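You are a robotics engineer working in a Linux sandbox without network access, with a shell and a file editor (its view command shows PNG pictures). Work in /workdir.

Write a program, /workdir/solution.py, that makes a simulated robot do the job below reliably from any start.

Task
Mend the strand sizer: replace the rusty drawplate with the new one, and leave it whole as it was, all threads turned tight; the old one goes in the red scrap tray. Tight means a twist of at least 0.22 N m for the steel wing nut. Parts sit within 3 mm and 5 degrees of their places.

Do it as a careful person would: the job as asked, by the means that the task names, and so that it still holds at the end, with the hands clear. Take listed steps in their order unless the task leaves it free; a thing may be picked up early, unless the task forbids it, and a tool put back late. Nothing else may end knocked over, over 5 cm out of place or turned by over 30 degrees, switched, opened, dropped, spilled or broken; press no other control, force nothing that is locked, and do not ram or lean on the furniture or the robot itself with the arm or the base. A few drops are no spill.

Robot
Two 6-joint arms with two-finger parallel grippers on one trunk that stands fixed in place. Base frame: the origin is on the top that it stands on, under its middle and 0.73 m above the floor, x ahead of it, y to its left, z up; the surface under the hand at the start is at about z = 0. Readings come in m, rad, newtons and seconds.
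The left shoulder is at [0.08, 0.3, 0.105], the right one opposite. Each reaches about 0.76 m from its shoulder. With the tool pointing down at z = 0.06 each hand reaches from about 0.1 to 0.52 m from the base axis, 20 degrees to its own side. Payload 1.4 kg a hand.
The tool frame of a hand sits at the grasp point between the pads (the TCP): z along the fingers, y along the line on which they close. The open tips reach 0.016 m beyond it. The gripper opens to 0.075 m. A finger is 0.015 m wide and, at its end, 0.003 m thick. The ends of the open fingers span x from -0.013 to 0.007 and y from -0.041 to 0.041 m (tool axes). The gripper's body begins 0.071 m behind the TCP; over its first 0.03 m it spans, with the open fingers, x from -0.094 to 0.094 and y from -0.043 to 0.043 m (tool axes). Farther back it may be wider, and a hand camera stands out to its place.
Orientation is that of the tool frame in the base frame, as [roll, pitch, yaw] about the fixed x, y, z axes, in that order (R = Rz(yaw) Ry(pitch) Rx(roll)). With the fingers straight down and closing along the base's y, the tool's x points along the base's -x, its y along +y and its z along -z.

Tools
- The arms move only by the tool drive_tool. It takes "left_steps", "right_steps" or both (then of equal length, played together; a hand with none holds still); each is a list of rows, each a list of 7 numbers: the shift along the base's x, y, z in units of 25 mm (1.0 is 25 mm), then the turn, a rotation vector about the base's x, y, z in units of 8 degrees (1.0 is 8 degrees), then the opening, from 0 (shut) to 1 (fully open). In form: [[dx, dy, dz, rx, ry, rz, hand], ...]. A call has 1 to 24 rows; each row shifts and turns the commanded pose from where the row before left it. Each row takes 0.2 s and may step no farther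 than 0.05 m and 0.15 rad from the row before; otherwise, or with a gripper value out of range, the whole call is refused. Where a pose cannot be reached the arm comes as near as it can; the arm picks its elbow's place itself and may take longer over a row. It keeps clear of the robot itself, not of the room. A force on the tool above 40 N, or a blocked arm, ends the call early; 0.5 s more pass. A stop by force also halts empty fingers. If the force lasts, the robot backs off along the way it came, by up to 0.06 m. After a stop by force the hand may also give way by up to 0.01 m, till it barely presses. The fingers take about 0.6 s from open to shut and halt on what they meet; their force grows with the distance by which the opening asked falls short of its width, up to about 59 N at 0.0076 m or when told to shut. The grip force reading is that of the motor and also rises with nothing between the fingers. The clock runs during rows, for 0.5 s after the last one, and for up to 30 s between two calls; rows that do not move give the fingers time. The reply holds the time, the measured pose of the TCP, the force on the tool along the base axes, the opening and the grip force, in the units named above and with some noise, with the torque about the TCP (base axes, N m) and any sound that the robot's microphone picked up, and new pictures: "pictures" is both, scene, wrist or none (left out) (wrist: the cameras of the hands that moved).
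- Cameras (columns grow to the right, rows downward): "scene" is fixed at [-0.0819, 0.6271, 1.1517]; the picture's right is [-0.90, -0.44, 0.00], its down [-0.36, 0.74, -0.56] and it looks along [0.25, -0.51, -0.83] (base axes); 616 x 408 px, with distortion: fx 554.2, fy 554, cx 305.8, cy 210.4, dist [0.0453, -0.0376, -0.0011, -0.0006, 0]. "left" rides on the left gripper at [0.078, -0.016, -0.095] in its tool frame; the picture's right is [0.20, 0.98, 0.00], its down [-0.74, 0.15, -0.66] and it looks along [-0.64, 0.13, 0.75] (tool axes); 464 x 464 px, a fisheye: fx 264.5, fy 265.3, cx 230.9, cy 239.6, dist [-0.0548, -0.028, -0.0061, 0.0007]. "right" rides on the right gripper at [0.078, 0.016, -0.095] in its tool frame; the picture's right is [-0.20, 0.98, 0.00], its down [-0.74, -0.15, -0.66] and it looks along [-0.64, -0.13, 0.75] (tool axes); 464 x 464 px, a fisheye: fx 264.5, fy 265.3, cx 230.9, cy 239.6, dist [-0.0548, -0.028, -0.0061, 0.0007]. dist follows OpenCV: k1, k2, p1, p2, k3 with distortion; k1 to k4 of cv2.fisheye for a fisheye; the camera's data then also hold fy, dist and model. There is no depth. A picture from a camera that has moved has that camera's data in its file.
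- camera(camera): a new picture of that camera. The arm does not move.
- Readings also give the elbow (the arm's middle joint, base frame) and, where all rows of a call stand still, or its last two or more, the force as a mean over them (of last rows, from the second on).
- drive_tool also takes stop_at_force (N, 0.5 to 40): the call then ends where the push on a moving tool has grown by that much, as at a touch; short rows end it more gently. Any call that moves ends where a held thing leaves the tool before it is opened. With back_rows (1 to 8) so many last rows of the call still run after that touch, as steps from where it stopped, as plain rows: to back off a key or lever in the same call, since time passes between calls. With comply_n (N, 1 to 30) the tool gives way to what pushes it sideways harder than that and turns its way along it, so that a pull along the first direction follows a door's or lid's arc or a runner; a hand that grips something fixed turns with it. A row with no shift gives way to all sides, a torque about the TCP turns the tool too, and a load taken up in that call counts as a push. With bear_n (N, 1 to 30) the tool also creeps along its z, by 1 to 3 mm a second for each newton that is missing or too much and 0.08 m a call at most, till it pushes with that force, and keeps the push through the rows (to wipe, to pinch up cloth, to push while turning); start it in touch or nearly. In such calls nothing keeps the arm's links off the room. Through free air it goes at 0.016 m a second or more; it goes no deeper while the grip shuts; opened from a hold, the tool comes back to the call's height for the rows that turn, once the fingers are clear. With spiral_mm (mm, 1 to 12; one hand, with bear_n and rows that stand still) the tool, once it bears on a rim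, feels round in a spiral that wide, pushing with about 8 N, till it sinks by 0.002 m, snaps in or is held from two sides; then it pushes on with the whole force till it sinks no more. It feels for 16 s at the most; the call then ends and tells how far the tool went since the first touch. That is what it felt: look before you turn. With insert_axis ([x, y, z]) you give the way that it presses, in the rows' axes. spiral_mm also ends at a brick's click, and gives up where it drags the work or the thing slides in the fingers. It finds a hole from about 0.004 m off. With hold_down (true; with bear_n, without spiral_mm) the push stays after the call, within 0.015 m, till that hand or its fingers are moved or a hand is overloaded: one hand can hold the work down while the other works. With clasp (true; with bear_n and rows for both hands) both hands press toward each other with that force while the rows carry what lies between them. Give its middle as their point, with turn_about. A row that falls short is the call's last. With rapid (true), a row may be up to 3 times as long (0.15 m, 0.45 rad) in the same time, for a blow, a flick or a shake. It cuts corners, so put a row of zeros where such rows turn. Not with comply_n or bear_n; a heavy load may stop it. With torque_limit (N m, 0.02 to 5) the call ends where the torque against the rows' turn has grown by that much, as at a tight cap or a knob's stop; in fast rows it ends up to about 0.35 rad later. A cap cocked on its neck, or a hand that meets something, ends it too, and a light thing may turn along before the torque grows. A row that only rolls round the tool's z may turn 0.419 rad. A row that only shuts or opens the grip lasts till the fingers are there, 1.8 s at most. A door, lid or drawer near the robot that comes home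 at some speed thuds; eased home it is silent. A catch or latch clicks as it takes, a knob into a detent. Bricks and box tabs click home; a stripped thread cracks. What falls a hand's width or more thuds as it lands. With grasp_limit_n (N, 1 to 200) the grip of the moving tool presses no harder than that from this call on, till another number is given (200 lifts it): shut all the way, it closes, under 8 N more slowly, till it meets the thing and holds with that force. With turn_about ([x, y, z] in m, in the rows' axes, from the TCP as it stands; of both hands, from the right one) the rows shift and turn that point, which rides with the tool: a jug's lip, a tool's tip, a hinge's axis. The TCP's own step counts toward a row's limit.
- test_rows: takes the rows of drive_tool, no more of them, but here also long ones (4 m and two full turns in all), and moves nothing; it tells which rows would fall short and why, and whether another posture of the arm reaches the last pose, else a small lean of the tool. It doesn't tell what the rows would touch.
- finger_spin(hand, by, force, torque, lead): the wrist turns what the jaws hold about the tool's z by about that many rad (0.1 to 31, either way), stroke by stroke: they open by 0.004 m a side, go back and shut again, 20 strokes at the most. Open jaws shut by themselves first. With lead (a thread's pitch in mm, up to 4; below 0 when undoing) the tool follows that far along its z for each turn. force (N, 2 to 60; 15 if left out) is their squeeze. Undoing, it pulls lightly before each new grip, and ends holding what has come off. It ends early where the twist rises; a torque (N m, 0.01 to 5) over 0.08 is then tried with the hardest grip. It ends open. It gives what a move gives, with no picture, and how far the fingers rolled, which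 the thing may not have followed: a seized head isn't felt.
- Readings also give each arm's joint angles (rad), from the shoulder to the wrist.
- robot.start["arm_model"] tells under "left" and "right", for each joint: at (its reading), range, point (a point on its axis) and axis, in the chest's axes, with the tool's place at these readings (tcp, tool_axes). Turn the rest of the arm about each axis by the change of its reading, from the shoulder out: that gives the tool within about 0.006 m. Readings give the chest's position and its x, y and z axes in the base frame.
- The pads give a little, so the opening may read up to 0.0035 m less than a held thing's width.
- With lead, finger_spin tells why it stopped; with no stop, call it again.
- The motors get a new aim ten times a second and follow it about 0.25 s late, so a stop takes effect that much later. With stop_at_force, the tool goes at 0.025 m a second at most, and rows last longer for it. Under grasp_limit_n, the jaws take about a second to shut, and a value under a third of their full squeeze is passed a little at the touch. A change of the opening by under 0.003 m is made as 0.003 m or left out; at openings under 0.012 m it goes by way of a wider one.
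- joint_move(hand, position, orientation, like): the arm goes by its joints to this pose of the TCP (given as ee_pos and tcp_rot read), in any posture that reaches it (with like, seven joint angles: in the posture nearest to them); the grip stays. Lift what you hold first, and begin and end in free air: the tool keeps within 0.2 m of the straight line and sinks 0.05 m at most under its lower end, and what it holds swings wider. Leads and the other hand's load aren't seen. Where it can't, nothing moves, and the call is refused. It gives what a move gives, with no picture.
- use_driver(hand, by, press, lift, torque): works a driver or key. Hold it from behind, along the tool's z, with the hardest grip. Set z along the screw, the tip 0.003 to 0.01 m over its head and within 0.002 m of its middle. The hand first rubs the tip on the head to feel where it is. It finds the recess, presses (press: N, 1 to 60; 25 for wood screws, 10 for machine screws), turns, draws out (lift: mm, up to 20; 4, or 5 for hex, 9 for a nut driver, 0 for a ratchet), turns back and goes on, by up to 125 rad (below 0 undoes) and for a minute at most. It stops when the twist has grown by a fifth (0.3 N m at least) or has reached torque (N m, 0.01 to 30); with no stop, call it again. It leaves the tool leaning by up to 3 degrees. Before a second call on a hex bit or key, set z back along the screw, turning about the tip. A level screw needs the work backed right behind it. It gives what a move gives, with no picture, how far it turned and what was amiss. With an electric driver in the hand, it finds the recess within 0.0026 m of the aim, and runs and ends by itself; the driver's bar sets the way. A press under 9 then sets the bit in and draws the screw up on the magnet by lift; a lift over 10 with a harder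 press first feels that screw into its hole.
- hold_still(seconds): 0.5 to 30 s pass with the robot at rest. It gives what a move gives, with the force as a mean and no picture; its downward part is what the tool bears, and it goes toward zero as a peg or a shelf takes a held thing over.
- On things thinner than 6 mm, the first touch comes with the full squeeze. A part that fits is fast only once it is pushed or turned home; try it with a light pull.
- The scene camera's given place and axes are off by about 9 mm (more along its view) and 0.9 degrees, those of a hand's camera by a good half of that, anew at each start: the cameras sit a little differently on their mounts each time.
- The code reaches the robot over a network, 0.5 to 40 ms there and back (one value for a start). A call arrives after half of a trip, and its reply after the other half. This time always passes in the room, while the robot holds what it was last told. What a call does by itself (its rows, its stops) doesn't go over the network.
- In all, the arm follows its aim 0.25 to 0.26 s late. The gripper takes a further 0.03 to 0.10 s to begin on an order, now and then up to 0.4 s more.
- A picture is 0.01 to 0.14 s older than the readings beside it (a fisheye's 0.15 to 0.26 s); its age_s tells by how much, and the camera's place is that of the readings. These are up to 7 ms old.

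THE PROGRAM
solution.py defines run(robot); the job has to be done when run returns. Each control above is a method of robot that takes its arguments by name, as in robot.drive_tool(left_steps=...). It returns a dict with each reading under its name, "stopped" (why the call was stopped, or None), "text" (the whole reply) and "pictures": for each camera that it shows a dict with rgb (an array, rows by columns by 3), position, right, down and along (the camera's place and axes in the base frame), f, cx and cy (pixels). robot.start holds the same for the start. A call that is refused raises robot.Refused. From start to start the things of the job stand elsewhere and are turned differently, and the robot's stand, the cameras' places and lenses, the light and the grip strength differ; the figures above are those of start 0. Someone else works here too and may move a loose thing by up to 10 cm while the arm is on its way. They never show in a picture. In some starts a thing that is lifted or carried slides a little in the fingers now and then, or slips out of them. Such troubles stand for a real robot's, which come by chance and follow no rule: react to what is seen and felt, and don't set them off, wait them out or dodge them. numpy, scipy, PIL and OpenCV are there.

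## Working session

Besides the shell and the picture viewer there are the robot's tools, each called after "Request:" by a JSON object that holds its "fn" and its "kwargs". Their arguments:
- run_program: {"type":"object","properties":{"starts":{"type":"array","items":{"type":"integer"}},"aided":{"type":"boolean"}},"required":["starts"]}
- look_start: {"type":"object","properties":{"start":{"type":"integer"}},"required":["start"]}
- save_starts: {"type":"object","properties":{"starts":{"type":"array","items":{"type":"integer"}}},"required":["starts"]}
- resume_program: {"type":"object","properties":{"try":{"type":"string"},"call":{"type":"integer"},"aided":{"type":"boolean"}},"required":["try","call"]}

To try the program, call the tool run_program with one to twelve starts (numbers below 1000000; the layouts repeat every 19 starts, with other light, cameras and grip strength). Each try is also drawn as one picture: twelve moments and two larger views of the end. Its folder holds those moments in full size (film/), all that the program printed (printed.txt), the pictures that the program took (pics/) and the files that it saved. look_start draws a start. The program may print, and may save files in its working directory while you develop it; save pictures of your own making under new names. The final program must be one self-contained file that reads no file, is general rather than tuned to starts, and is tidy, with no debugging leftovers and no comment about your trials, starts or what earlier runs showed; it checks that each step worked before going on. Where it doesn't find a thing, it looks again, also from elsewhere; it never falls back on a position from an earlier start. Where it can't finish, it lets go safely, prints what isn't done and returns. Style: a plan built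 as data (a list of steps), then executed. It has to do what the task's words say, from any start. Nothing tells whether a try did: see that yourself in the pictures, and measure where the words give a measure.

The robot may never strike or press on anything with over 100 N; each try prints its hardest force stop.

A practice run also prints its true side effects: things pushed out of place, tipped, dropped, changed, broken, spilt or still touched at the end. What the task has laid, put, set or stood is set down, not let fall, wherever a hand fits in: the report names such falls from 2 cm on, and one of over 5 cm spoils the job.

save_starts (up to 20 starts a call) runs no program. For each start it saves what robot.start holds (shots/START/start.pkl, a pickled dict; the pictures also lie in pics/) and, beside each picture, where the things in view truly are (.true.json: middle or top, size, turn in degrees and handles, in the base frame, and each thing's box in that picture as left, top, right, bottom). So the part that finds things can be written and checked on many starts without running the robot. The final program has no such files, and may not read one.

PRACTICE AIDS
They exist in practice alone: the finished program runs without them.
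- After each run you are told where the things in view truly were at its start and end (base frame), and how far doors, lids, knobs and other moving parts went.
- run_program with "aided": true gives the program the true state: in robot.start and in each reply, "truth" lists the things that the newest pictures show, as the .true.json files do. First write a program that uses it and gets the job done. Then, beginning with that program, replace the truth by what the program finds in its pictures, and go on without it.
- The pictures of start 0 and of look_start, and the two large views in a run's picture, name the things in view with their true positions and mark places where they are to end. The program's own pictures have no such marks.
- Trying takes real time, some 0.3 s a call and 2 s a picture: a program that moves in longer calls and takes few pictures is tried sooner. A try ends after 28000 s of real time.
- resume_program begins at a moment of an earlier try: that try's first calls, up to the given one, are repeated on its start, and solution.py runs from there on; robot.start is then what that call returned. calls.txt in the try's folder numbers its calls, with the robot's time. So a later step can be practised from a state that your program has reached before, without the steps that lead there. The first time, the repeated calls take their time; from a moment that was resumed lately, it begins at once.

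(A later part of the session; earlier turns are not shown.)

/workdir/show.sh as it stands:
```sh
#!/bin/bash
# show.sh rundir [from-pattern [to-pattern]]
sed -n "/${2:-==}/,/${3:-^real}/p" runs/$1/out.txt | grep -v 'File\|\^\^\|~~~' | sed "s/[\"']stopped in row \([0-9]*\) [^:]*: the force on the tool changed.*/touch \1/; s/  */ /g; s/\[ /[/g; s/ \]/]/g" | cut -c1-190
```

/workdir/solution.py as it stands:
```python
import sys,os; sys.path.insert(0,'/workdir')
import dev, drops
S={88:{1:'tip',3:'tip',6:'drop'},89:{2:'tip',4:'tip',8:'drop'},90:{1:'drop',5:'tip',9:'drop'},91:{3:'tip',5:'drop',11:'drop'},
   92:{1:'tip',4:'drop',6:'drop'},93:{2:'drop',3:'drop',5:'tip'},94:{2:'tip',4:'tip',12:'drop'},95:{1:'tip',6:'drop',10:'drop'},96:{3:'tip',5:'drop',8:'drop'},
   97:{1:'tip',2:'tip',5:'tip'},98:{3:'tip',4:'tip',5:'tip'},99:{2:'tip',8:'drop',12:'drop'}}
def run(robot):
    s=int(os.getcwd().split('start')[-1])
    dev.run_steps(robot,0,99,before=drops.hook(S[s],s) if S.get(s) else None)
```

Request:
{"fn": "run_program", "kwargs": {"starts": [88,89,90,91,92,93,94,95,96,97,98,99], "aided": true}}

```text
start 88: the program ran to its end; ended at 929 s after 550 calls; force stops 0; side effects: none; picture: runs/024_start88/film.png
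truly, at the start (base frame, m): new drawplate middle [0.23, -0.29, 0.034], turned -90.0 degrees; green clamp bar middle [0.23, -0.04, 0.088], turned -90.0 degrees; brass collar middle [0.23, 0.034, 0.103], turned -90.0 degrees; brass collar middle [0.23, -0.114, 0.103], turned -90.0 degrees; steel wing nut middle [0.23, 0.034, 0.122], turned -90.0 degrees; steel wing nut middle [0.23, -0.114, 0.122], turned -90.0 degrees; rusty drawplate middle [0.23, -0.04, 0.052], turned -90.0 degrees; sizer scrap top [0.25, 0.22, 0.004], turned -90.0 degrees; leaflet middle [0.49, -0.154, 0.133], turned -70.0 degrees; red scrap tray middle [0.25, 0.22, 0.015], turned -90.0 degrees; narrow key stave middle [0.335, 0.72, 0.073], turned 180.0 degrees
truly, at the end (base frame, m): new drawplate middle [0.23, -0.041, 0.052], turned -90.0 degrees; green clamp bar middle [0.23, -0.04, 0.088], turned -90.0 degrees; brass collar middle [0.231, 0.035, 0.103], turned -89.0 degrees; brass collar middle [0.229, -0.114, 0.103], turned -131.0 degrees; steel wing nut middle [0.23, 0.034, 0.122], turned -178.0 degrees; steel wing nut middle [0.23, -0.114, 0.122], turned -79.0 degrees; rusty drawplate middle [0.252, 0.221, 0.005], turned -90.0 degrees; sizer scrap top [0.251, 0.22, 0.004], turned -90.0 degrees; red scrap tray middle [0.251, 0.22, 0.015], turned -90.0 degrees; leaflet middle [0.49, -0.155, 0.133], turned -70.0 degrees

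start 89: the program ran to its end; ended at 1115 s after 673 calls; force stops 0; side effects: none; picture: runs/024_start89/film.png
truly, at the start (base frame, m): new drawplate middle [0.23, -0.39, 0.034], turned -90.0 degrees; green clamp bar middle [0.23, -0.14, 0.088], turned -90.0 degrees; brass collar middle [0.23, -0.066, 0.103], turned -90.0 degrees; brass collar middle [0.23, -0.214, 0.103], turned -90.0 degrees; steel wing nut middle [0.23, -0.066, 0.122], turned -90.0 degrees; steel wing nut middle [0.23, -0.214, 0.122], turned -90.0 degrees; rusty drawplate middle [0.23, -0.14, 0.052], turned -90.0 degrees; sizer scrap top [0.25, 0.12, 0.004], turned -90.0 degrees; leaflet middle [0.497, -0.22, 0.133], turned -79.0 degrees; red scrap tray middle [0.25, 0.12, 0.015], turned -90.0 degrees; narrow key stave middle [0.335, 0.62, 0.073], turned 180.0 degrees
truly, at the end (base frame, m): new drawplate middle [0.23, -0.14, 0.052], turned -90.0 degrees; green clamp bar middle [0.046, -0.054, 0.008], turned -120.0 degrees; brass collar middle [0.309, -0.32, 0.007], turned 180.0 degrees; brass collar middle [0.315, -0.379, 0.007], turned -117.0 degrees; steel wing nut middle [0.12, 0.09, 0.012], turned 149.0 degrees; steel wing nut middle [0.329, -0.221, 0.012], turned 90.0 degrees; rusty drawplate middle [0.231, 0.118, 0.005], turned -95.0 degrees; sizer scrap top [0.25, 0.12, 0.004], turned -90.0 degrees; leaflet middle [0.497, -0.22, 0.133], turned -79.0 degrees; red scrap tray middle [0.25, 0.12, 0.015], turned -90.0 degrees
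GAVE UP 8 put_on clamp bar

start 90: the program ran to its end; ended at 583 s after 266 calls; force stops 0; side effects: none; picture: runs/024_start90/film.png
truly, at the start (base frame, m): new drawplate middle [0.23, -0.29, 0.034], turned -90.0 degrees; green clamp bar middle [0.23, -0.04, 0.088], turned -90.0 degrees; brass collar middle [0.23, 0.034, 0.103], turned -90.0 degrees; brass collar middle [0.23, -0.114, 0.103], turned -90.0 degrees; steel wing nut middle [0.23, 0.034, 0.122], turned -90.0 degrees; steel wing nut middle [0.23, -0.114, 0.122], turned -90.0 degrees; rusty drawplate middle [0.23, -0.04, 0.052], turned -90.0 degrees; sizer scrap top [0.25, 0.22, 0.004], turned -90.0 degrees; red scrap tray middle [0.25, 0.22, 0.015], turned -90.0 degrees; leaflet middle [0.488, -0.02, 0.133], turned -99.0 degrees; narrow key stave middle [0.335, 0.72, 0.073], turned 180.0 degrees
truly, at the end (base frame, m): new drawplate middle [0.23, -0.29, 0.034], turned -90.0 degrees; green clamp bar middle [0.23, -0.04, 0.088], turned -90.0 degrees; brass collar middle [0.23, 0.034, 0.103], turned -90.0 degrees; brass collar middle [0.23, -0.114, 0.103], turned -90.0 degrees; steel wing nut middle [0.23, 0.034, 0.122], turned -90.0 degrees; steel wing nut middle [0.052, -0.028, 0.009], turned -125.0 degrees; rusty drawplate middle [0.23, -0.04, 0.052], turned -90.0 degrees; sizer scrap top [0.25, 0.22, 0.004], turned -90.0 degrees; red scrap tray middle [0.25, 0.22, 0.015], turned -90.0 degrees; leaflet middle [0.488, -0.02, 0.133], turned -99.0 degrees; narrow key stave middle [0.335, 0.72, 0.073], turned 180.0 degrees
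GAVE UP 1 unscrew right wing nut

start 91: the program ran to its end; ended at 1259 s after 930 calls; force stops 2, the hardest at 42 N; side effects: none; picture: runs/024_start91/film.png
truly, at the start (base frame, m): new drawplate middle [0.23, -0.34, 0.034], turned -90.0 degrees; green clamp bar middle [0.23, -0.09, 0.088], turned -90.0 degrees; brass collar middle [0.23, -0.016, 0.103], turned -90.0 degrees; brass collar middle [0.23, -0.164, 0.103], turned -90.0 degrees; steel wing nut middle [0.23, -0.016, 0.122], turned -90.0 degrees; steel wing nut middle [0.23, -0.164, 0.122], turned -90.0 degrees; rusty drawplate middle [0.23, -0.09, 0.052], turned -90.0 degrees; sizer scrap top [0.25, 0.17, 0.004], turned -90.0 degrees; red scrap tray middle [0.25, 0.17, 0.015], turned -90.0 degrees; leaflet middle [0.514, -0.013, 0.133], turned -96.0 degrees; narrow key stave middle [0.335, 0.67, 0.073], turned 180.0 degrees
truly, at the end (base frame, m): 
GAVE UP 7 put_on new plate

start 92: the program ran to its end; ended at 955 s after 607 calls; force stops 0; side effects: none; picture: runs/024_start92/film.png
truly, at the start (base frame, m): new drawplate middle [0.23, -0.29, 0.034], turned -90.0 degrees; green clamp bar middle [0.23, -0.04, 0.088], turned -90.0 degrees; brass collar middle [0.23, 0.034, 0.103], turned -90.0 degrees; brass collar middle [0.23, -0.114, 0.103], turned -90.0 degrees; steel wing nut middle [0.23, 0.034, 0.122], turned -90.0 degrees; steel wing nut middle [0.23, -0.114, 0.122], turned -90.0 degrees; rusty drawplate middle [0.23, -0.04, 0.052], turned -90.0 degrees; sizer scrap top [0.25, 0.22, 0.004], turned -90.0 degrees; red scrap tray middle [0.25, 0.22, 0.015], turned -90.0 degrees; leaflet middle [0.576, -0.048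, 0.133], turned -77.0 degrees; narrow key stave middle [0.335, 0.72, 0.073], turned 180.0 degrees
truly, at the end (base frame, m): new drawplate middle [0.23, -0.039, 0.052], turned -90.0 degrees; green clamp bar middle [0.23, -0.04, 0.088], turned -90.0 degrees; brass collar middle [0.231, 0.034, 0.103], turned -87.0 degrees; brass collar middle [0.229, -0.114, 0.103], turned -2.0 degrees; steel wing nut middle [0.23, 0.034, 0.122], turned -6.0 degrees; steel wing nut middle [0.23, -0.114, 0.122], turned -79.0 degrees; rusty drawplate middle [0.232, 0.222, 0.005], turned -88.0 degrees; sizer scrap top [0.25, 0.22, 0.004], turned -90.0 degrees; red scrap tray middle [0.25, 0.22, 0.015], turned -90.0 degrees; leaflet middle [0.576, -0.048, 0.133], turned -77.0 degrees

start 93: the program ran to its end; ended at 889 s after 553 calls; force stops 0; side effects: none; picture: runs/024_start93/film.png
truly, at the start (base frame, m): new drawplate middle [0.28, -0.24, 0.034], turned -90.0 degrees; green clamp bar middle [0.28, 0.01, 0.088], turned -90.0 degrees; brass collar middle [0.28, 0.084, 0.103], turned -90.0 degrees; brass collar middle [0.28, -0.064, 0.103], turned -90.0 degrees; steel wing nut middle [0.28, 0.084, 0.122], turned -90.0 degrees; steel wing nut middle [0.28, -0.064, 0.122], turned -90.0 degrees; rusty drawplate middle [0.28, 0.01, 0.052], turned -90.0 degrees; sizer scrap top [0.3, 0.27, 0.004], turned -90.0 degrees; red scrap tray middle [0.3, 0.27, 0.015], turned -90.0 degrees; leaflet middle [0.566, -0.117, 0.133], turned -109.0 degrees
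truly, at the end (base frame, m): new drawplate middle [0.28, 0.01, 0.052], turned -90.0 degrees; green clamp bar middle [0.28, 0.011, 0.088], turned -90.0 degrees; brass collar middle [0.279, 0.085, 0.103], turned 13.0 degrees; brass collar middle [0.28, -0.063, 0.103], turned -104.0 degrees; steel wing nut middle [0.28, 0.084, 0.122], turned 12.0 degrees; steel wing nut middle [0.28, -0.064, 0.122], turned -84.0 degrees; rusty drawplate middle [0.283, 0.273, 0.005], turned -91.0 degrees; sizer scrap top [0.3, 0.27, 0.004], turned -90.0 degrees; red scrap tray middle [0.3, 0.27, 0.015], turned -90.0 degrees; leaflet middle [0.566, -0.117, 0.133], turned -109.0 degrees

start 94: the program ran to its end; ended at 969 s after 505 calls; force stops 0; side effects: none; picture: runs/024_start94/film.png
truly, at the start (base frame, m): new drawplate middle [0.28, -0.29, 0.034], turned -90.0 degrees; green clamp bar middle [0.28, -0.04, 0.088], turned -90.0 degrees; brass collar middle [0.28, 0.034, 0.103], turned -90.0 degrees; steel wing nut middle [0.28, 0.034, 0.122], turned -90.0 degrees; steel wing nut middle [0.28, -0.114, 0.122], turned -90.0 degrees; rusty drawplate middle [0.28, -0.04, 0.052], turned -90.0 degrees; sizer scrap top [0.3, 0.22, 0.004], turned -90.0 degrees; red scrap tray middle [0.3, 0.22, 0.015], turned -90.0 degrees; leaflet middle [0.56, 0.004, 0.133], turned -82.0 degrees; narrow key stave middle [0.385, 0.72, 0.073], turned 180.0 degrees
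truly, at the end (base frame, m): new drawplate middle [0.282, -0.29, 0.034], turned -90.0 degrees; green clamp bar middle [0.18, -0.041, 0.008], turned -90.0 degrees; brass collar middle [0.18, 0.133, 0.007], turned -90.0 degrees; brass collar middle [0.371, -0.215, 0.007], turned -90.0 degrees; steel wing nut middle [0.38, 0.063, 0.012], turned -91.0 degrees; steel wing nut middle [0.39, -0.111, 0.012], turned -120.0 degrees; rusty drawplate middle [0.282, 0.222, 0.005], turned -91.0 degrees; sizer scrap top [0.3, 0.22, 0.004], turned -90.0 degrees; red scrap tray middle [0.3, 0.22, 0.015], turned -90.0 degrees; narrow key stave middle [0.385, 0.72, 0.073], turned 180.0 degrees; leaflet middle [0.56, 0.004, 0.133], turned -82.0 degrees
GAVE UP 7 put_on new plate

start 95: the program ran to its end; ended at 961 s after 598 calls; force stops 0; side effects: none; picture: runs/024_start95/film.png
truly, at the start (base frame, m): new drawplate middle [0.23, -0.29, 0.034], turned -90.0 degrees; green clamp bar middle [0.23, -0.04, 0.088], turned -90.0 degrees; brass collar middle [0.23, 0.034, 0.103], turned -90.0 degrees; brass collar middle [0.23, -0.114, 0.103], turned -90.0 degrees; steel wing nut middle [0.23, 0.034, 0.122], turned -90.0 degrees; steel wing nut middle [0.23, -0.114, 0.122], turned -90.0 degrees; rusty drawplate middle [0.23, -0.04, 0.052], turned -90.0 degrees; sizer scrap top [0.25, 0.22, 0.004], turned -90.0 degrees; red scrap tray middle [0.25, 0.22, 0.015], turned -90.0 degrees; leaflet middle [0.525, -0.066, 0.133], turned -109.0 degrees; narrow key stave middle [0.335, 0.72, 0.073], turned 180.0 degrees
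truly, at the end (base frame, m): new drawplate middle [0.23, -0.041, 0.052], turned -90.0 degrees; green clamp bar middle [0.231, -0.041, 0.088], turned -90.0 degrees; brass collar middle [0.231, 0.033, 0.103], turned 31.0 degrees; brass collar middle [0.229, -0.114, 0.103], turned -133.0 degrees; steel wing nut middle [0.23, 0.034, 0.122], turned -8.0 degrees; steel wing nut middle [0.23, -0.114, 0.122], turned -82.0 degrees; rusty drawplate middle [0.235, 0.222, 0.005], turned -89.0 degrees; sizer scrap top [0.25, 0.22, 0.004], turned -90.0 degrees; red scrap tray middle [0.25, 0.22, 0.015], turned -90.0 degrees; leaflet middle [0.525, -0.066, 0.133], turned -109.0 degrees

start 96: the program ran to its end; ended at 987 s after 590 calls; force stops 0; side effects: none; picture: runs/024_start96/film.png
truly, at the start (base frame, m): new drawplate middle [0.23, -0.29, 0.034], turned -90.0 degrees; green clamp bar middle [0.23, -0.04, 0.088], turned -90.0 degrees; brass collar middle [0.23, 0.034, 0.103], turned -90.0 degrees; brass collar middle [0.23, -0.114, 0.103], turned -90.0 degrees; steel wing nut middle [0.23, 0.034, 0.122], turned -90.0 degrees; steel wing nut middle [0.23, -0.114, 0.122], turned -90.0 degrees; sizer scrap top [0.25, 0.22, 0.004], turned -90.0 degrees; red scrap tray middle [0.25, 0.22, 0.015], turned -90.0 degrees; leaflet middle [0.521, -0.058, 0.133], turned -109.0 degrees; narrow key stave middle [0.335, 0.72, 0.073], turned 180.0 degrees
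truly, at the end (base frame, m): new drawplate middle [0.23, -0.04, 0.052], turned -90.0 degrees; green clamp bar middle [0.23, -0.041, 0.088], turned -90.0 degrees; brass collar middle [0.231, 0.034, 0.103], turned -84.0 degrees; brass collar middle [0.23, -0.115, 0.103], turned 18.0 degrees; steel wing nut middle [0.23, 0.034, 0.122], turned 4.0 degrees; steel wing nut middle [0.23, -0.114, 0.122], turned -82.0 degrees; rusty drawplate middle [0.233, 0.222, 0.005], turned -91.0 degrees; sizer scrap top [0.25, 0.22, 0.004], turned -90.0 degrees; red scrap tray middle [0.25, 0.22, 0.015], turned -90.0 degrees; leaflet middle [0.521, -0.058, 0.133], turned -109.0 degrees

start 97: the program ran to its end; ended at 811 s after 509 calls; force stops 0; side effects: none; picture: runs/024_start97/film.png
truly, at the start (base frame, m): new drawplate middle [0.28, -0.19, 0.034], turned -90.0 degrees; green clamp bar middle [0.28, 0.06, 0.088], turned -90.0 degrees; brass collar middle [0.28, 0.134, 0.103], turned -90.0 degrees; brass collar middle [0.28, -0.014, 0.103], turned -90.0 degrees; steel wing nut middle [0.28, 0.134, 0.122], turned -90.0 degrees; steel wing nut middle [0.28, -0.014, 0.122], turned -90.0 degrees; rusty drawplate middle [0.28, 0.06, 0.052], turned -90.0 degrees; sizer scrap top [0.3, 0.32, 0.004], turned -90.0 degrees; red scrap tray middle [0.3, 0.32, 0.015], turned -90.0 degrees; leaflet middle [0.592, -0.07, 0.133], turned -71.0 degrees
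truly, at the end (base frame, m): new drawplate middle [0.28, 0.06, 0.052], turned -90.0 degrees; green clamp bar middle [0.28, 0.06, 0.088], turned -90.0 degrees; brass collar middle [0.279, 0.134, 0.103], turned -37.0 degrees; brass collar middle [0.28, -0.014, 0.103], turned -104.0 degrees; steel wing nut middle [0.28, 0.134, 0.122], turned 14.0 degrees; steel wing nut middle [0.28, -0.014, 0.122], turned -73.0 degrees; rusty drawplate middle [0.283, 0.319, 0.005], turned 91.0 degrees; sizer scrap top [0.3, 0.32, 0.004], turned -90.0 degrees; red scrap tray middle [0.3, 0.32, 0.015], turned -90.0 degrees; leaflet middle [0.592, -0.07, 0.133], turned -71.0 degrees

start 98: the program ran to its end; ended at 1187 s after 649 calls; force stops 0; side effects: none; picture: runs/024_start98/film.png
truly, at the start (base frame, m): new drawplate middle [0.23, -0.29, 0.034], turned -90.0 degrees; green clamp bar middle [0.23, -0.04, 0.088], turned -90.0 degrees; brass collar middle [0.23, 0.034, 0.103], turned -90.0 degrees; brass collar middle [0.23, -0.114, 0.103], turned -90.0 degrees; steel wing nut middle [0.23, 0.034, 0.122], turned -90.0 degrees; steel wing nut middle [0.23, -0.114, 0.122], turned -90.0 degrees; rusty drawplate middle [0.23, -0.04, 0.052], turned -90.0 degrees; sizer scrap top [0.25, 0.22, 0.004], turned -90.0 degrees; red scrap tray middle [0.25, 0.22, 0.015], turned -90.0 degrees; leaflet middle [0.49, -0.01, 0.133], turned -89.0 degrees; narrow key stave middle [0.335, 0.72, 0.073], turned 180.0 degrees
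truly, at the end (base frame, m): new drawplate middle [0.23, -0.035, 0.078], turned -90.0 degrees; green clamp bar middle [0.341, -0.34, 0.008], turned -121.0 degrees; brass collar middle [0.132, 0.134, 0.007], turned -94.0 degrees; brass collar middle [0.329, -0.092, 0.007], turned -90.0 degrees; steel wing nut middle [0.341, 0.031, 0.012], turned -119.0 degrees; steel wing nut middle [0.321, -0.191, 0.012], turned -120.0 degrees; rusty drawplate middle [0.234, 0.223, 0.005], turned -86.0 degrees; sizer scrap top [0.25, 0.22, 0.004], turned -90.0 degrees; red scrap tray middle [0.25, 0.22, 0.015], turned -90.0 degrees; leaflet middle [0.49, -0.01, 0.133], turned -89.0 degrees
GAVE UP 7 put_on new plate

start 99: the program ran to its end; ended at 1140 s after 877 calls; force stops 0; side effects: none; picture: runs/024_start99/film.png
truly, at the start (base frame, m): new drawplate middle [0.28, -0.24, 0.034], turned -90.0 degrees; green clamp bar middle [0.28, 0.01, 0.088], turned -90.0 degrees; brass collar middle [0.28, 0.084, 0.103], turned -90.0 degrees; brass collar middle [0.28, -0.064, 0.103], turned -90.0 degrees; steel wing nut middle [0.28, 0.084, 0.122], turned -90.0 degrees; steel wing nut middle [0.28, -0.064, 0.122], turned -90.0 degrees; rusty drawplate middle [0.28, 0.01, 0.052], turned -90.0 degrees; sizer scrap top [0.3, 0.27, 0.004], turned -90.0 degrees; red scrap tray middle [0.3, 0.27, 0.015], turned -90.0 degrees; leaflet middle [0.538, 0.068, 0.133], turned -110.0 degrees
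truly, at the end (base frame, m): new drawplate middle [0.495, -0.268, 0.001], turned 177.0 degrees; green clamp bar middle [0.179, 0.011, 0.008], turned -90.0 degrees; brass collar middle [0.179, 0.182, 0.007], turned -90.0 degrees; brass collar middle [0.36, -0.18, 0.007], turned 150.0 degrees; steel wing nut middle [0.391, 0.112, 0.012], turned -122.0 degrees; steel wing nut middle [0.19, -0.171, 0.012], turned -150.0 degrees; rusty drawplate middle [0.279, 0.272, 0.005], turned -92.0 degrees; sizer scrap top [0.3, 0.27, 0.004], turned -90.0 degrees; red scrap tray middle [0.3, 0.27, 0.015], turned -90.0 degrees; leaflet middle [0.538, 0.068, 0.133], turned -110.0 degrees
GAVE UP 7 put_on new plate
```

```bash
cd /workdir; for s in $(seq 88 99); do echo "--- $s: $(grep -h '^Trouble\|^LET GO\|^TIP\|^NO TIP\|^==\|Error' runs/024_start$s/out.txt | sed 's/^== \([0-9]*\).*/[\1]/; s/Trouble: the //' | cut -c1-60 | tr '\n' ';')"; done; ./show.sh 024_start94 '== 7' | grep -v '^ go\|oddities' | head -50
```

```text
--- 88: [0];[1];NO TIP;[2];[3];NO TIP;[4];[5];[6];LET GO rusty plate row 1;rusty plate has slipped out of the fingers;[7];[8];[9];[10];[11];left arm was stopped: stopped in row 3 (left hand): the arm ;[12];[13];
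--- 89: [0];[1];[2];NO TIP;[3];[4];TIP right collar 0.030060598427775677;right collar has slipped out of the fingers;[5];[6];[7];right arm was stopped: out of reach;[8];LET GO clamp bar row 4;clamp bar has slipped out of the fingers;clamp bar is nowhere to be seen;clamp bar is nowhere to be seen;clamp bar is nowhere to be seen;clamp bar is nowhere to be seen;clamp bar is nowhere to be seen;clamp bar is nowhere to be seen;clamp bar is nowhere to be seen;
--- 90: [0];[1];LET GO right wing nut row 5;right wing nut has slipped out of the fingers;right wing nut is not where it was;right arm was stopped: out of reach;right arm was stopped: out of reach;right arm was stopped: out of reach;right arm was stopped: out of reach;Trouble: no hand gets at the right wing nut;Trouble: no hand gets at the right wing nut;
--- 91: [0];[1];[2];[3];NO TIP;[4];[5];LET GO clamp bar row 2;clamp bar has slipped out of the fingers;[6];[7];new plate does not go in;new plate does not go in;new plate does not go in;new plate does not go in;new plate does not go in;new plate does not go in;new plate does not go in;new plate does not go in;Trouble: something is in the way of the new plate;Trouble: something is in the way of the new plate;Trouble: something is in the way of the new plate;right arm was stopped: stopped in row 9 (right hand): the fo;
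--- 92: [0];[1];NO TIP;[2];[3];[4];LET GO right collar row 4;right collar has slipped out of the fingers;right collar is not where it was;[5];[6];LET GO rusty plate row 1;[7];[8];clamp bar does not sit in its place;[9];[10];[11];[12];[13];
--- 93: [0];[1];[2];LET GO left wing nut row 10;left wing nut has slipped out of the fingers;[3];LET GO left collar row 5;left collar has slipped out of the fingers;[4];[5];NO TIP;[6];[7];[8];[9];[10];[11];[12];[13];
--- 94: [0];[1];[2];NO TIP;[3];[4];NO TIP;[5];[6];[7];Trouble: no hand gets at the new plate;new plate is not where it was;new plate is not where it was;new plate is not where it was;new plate is not where it was;new plate is not where it was;new plate is nowhere to be seen;new plate is not where it was;
--- 95: [0];[1];NO TIP;[2];[3];[4];[5];[6];LET GO rusty plate row 0;rusty plate has slipped out of the fingers;[7];[8];[9];[10];LET GO left collar row 3;left collar has slipped out of the fingers;[11];[12];[13];
--- 96: [0];[1];[2];[3];NO TIP;[4];[5];LET GO clamp bar row 3;clamp bar has slipped out of the fingers;[6];[7];[8];LET GO clamp bar row 2;clamp bar has slipped out of the fingers;[9];[10];[11];[12];[13];
--- 97: [0];[1];NO TIP;[2];NO TIP;[3];[4];[5];NO TIP;[6];[7];[8];[9];[10];[11];[12];[13];
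--- 98: [0];[1];[2];[3];NO TIP;[4];NO TIP;[5];NO TIP;Trouble: something is in the way of the clamp bar;[6];[7];new plate does not go in;new plate has slipped out of the fingers;new plate is nowhere to be seen;Trouble: no hand gets at the new plate;Trouble: no hand gets at the new plate;Trouble: no hand gets at the new plate;Trouble: no hand gets at the new plate;Trouble: no hand gets at the new plate;
--- 99: [0];[1];[2];NO TIP;[3];[4];[5];[6];[7];new plate has slipped out of the fingers;new plate does not go in;new plate does not go in;new plate does not go in;new plate does not go in;new plate does not go in;new plate does not go in;new plate does not go in;right arm was stopped: out of reach;right arm was stopped: out of reach;right arm was stopped: out of reach;right arm was stopped: out of reach;new plate has slipped out of the fingers;
== 7 put_on new plate call 249 t=415.2 real 1238
Trouble: no hand gets at the new plate
 look 254 left tool [171.58 100.43 197.89] located True jump [-3.43 1.91 -0.22 0.28 0.64 0.]
 look 257 left tool [-74.54 197.43 188.04] located True jump [1.56 -1.97 1.85 -0.71 -0.57 0.07]
 look 259 left tool [-77.2 198.8 184.85] located True jump [-0.92 0.45 -0.48 0.2 0.17 -0.77]
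 look 261 left tool [-77.32 197.46 183.4] located True jump [-1.4 -1.01 -0.28 -0.17 0.07 -0.74]
 look 266 right tool [-69.62 -113.28 183.25] located True jump [0.86 -1.22 0.2 -0.13 -0.16 -0.63]
 look 268 right tool [-70.64 -113.27 182.72] located False jump [0. 0. 0. 0. 0. 0.]
 look 270 right tool [-72.71 -112.21 184.22] located True jump [-0.55 1.17 1.47 0.01 -0.58 2.46]
 look 276 left tool [-64.3 65.38 119.13] located True jump [0.99 1.87 0.72 0.24 -0.17 0.45]
 look 279 left tool [-45.91 62.23 157.49] located True jump [-1.02 -0.92 -0.83 -0.01 0.08 -0.92]
 look 282 left tool [-33.18 79.63 121.02] located True jump [1.72 0.14 2.21 -0.23 -0.26 0.49]
 look 288 right tool [37.03 -299.7 98.69] located False jump [-0.01 0.01 -0. 0. -0. -0.]
 look 290 right tool [53.7 -286.35 98.79] located True jump [3.6 -2.24 0.36 -0.25 -0.74 -0.35]
 look 292 right tool [41.05 -265.96 97.71] located False jump [-0. 0. 0. -0. -0. 0.]
 identify #292 t=493.1 new plate near [13.35 -292.87 0.] True merit 1.20 [4.89 -255.1 15.91] tilt 5
 choose #292 t=493.1 new plate right [0. 0. 50.] w 3/24 makeshift 0.00 lean 2 roll -91
 look 295 right tool [1.83 -250.19 99.21] located True jump [-0.23 0.14 -0.11 0.02 0.04 0.04]
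 follow #295 t=514.2 new plate True [-7.8 -230.47 18.89 4.91 -7.97 -178.71]
 settle #296 t=516.9 miss 0.6 tool [-11.51 -225.73 103.8] roll -98 lag [1.7 0.5 -1.4] F [1.2 -0.19 0.4] Tz 0.03 gap 24.0
 look 298 right tool [-9.09 -225.4 74.31] located False jump [0. 0. 0. 0. 0. 0.]
 truth [('drawplate', 2, -250, 34, -90.0, 5)]
 follow #298 t=518.8 new plate False [-7.8 -230.47 18.89 4.91 -7.97 -178.71]
Trouble: the new plate is not where it was
 look 304 right tool [5.9 -244.04 158.63] located True jump [0.9 -0.34 0.19 -0.07 -0.2 -0.08]
 look 306 right tool [11.83 -224.52 157.81] located False jump [-0. -0. -0. 0. -0. -0.]
 look 308 right tool [-0.3 -208.38 157.22] located False jump [0. -0. 0. -0. -0. 0.]
 look 311 right tool [-70.45 -116.88 182.54] located True jump [0.71 -1.48 0.09 -0.18 -0.16 -0.65]
 look 313 right tool [-72.4 -112.88 182.27] located True jump [-2.2 1.67 -0.54 0.13 0.21 2.19]
 look 315 right tool [-68.93 -114.03 184.82] located True jump [-0.07 -0.32 1.03 0. -0.21 0.66]
 look 318 right tool [44.3 -313.26 98.52] located False jump [-0. 0. 0. 0. -0. 0.]
 look 320 right tool [56.45 -296.52 97.77] located False jump [-0. 0. -0. 0. -0. 0.]
 look 322 right tool [48.89 -277.46 97.25] located False jump [0. 0. 0. -0. -0. 0.]
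 identify #322 t=558.2 new plate near [0.03 -285.35 0.] True merit 1.08 [23.69 -245.89 7.01] tilt 20
 choose #322 t=558.2 new plate right [0. 0. 50.] w 3/24 makeshift 0.00 lean 19 roll 89
 look 326 right tool [-4.34 -243.11 83.68] located False jump [0. 0. 0. 0. 0. 0.]
 follow #326 t=577.1 new plate False [23.69 -245.89 7.01 -3.68 -19.42 1.96]
Trouble: the new plate is not where it was
 look 333 right tool [27.33 -260.51 158.22] located False jump [-0. 0. 0. 0. -0. 0.]
 look 335 right tool [38.05 -243.88 157.98] located True jump [2.21 -0.89 -0.24 -0.14 -0.39 -0.72]
 look 337 right tool [24.76 -226.76 157.34] located True jump [-0.59 -0.35 -0.33 -0.04 0.11 -0.46]
 look 340 right tool [-70.47 -115.54 184.23] located True jump [-0.6 -0.95 -0.28 -0.18 0.16 -0.29]
 look 342 right tool [-70.68 -114.26 183.13] located True jump [-1.2 1.18 0.05 0.15 0.03 1.78]
 look 344 right tool [-71.44 -115.11 183.82] located True jump [-1.57 -0.22 0.61 -0.21 -0.27 2.49]
 look 347 right tool [44.38 -315.7 99.01] located False jump [-0. 0. 0. 0. -0. 0.]
 look 349 right tool [56.51 -299.31 98.68] located False jump [-0. 0. -0. 0. -0. -0.]
 look 351 right tool [49.18 -279.94 97.78] located False jump [0. 0. 0. -0. -0. 0.]
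 identify #351 t=621.6 new plate near [14.4 -258.64 0.] True merit 0.95 [17.53 -243.57 6.24] tilt 13
 choose #351 t=621.6 new plate right [0. 0. 50.] w 3/24 makeshift 0.00 lean 12 roll -92
 look 355 right tool [-0.12 -239.89 86.66] located True jump [-0.9 -0.38 -0.5 -0.1 0.19 0.03]
```

```bash
cd /workdir && ls && wc -l src/* && cat show.sh && cat dev.py && cat drops.py && cat solution.py
```

```text
__pycache__
ba.py
build.py
dev.py
dev0.py
drops.py
dv.py
ed.py
exp.py
kin.py
pics
runs
shapes_dev.py
sheet.py
shots
show.sh
solution.py
src
start0
stats.py
t1.py
t2.py
t3.py
t4.py
tmp
vis0.py
      0 src/__pycache__
     97 src/a_geom.py
     73 src/b_solids.py
    237 src/c_view.py
    180 src/d_things.py
    259 src/e_arm.py
    316 src/f_bench.py
    706 src/g_job.py
      5 src/head.txt
   1873 totalwc: src/__pycache__: Is a directory
```

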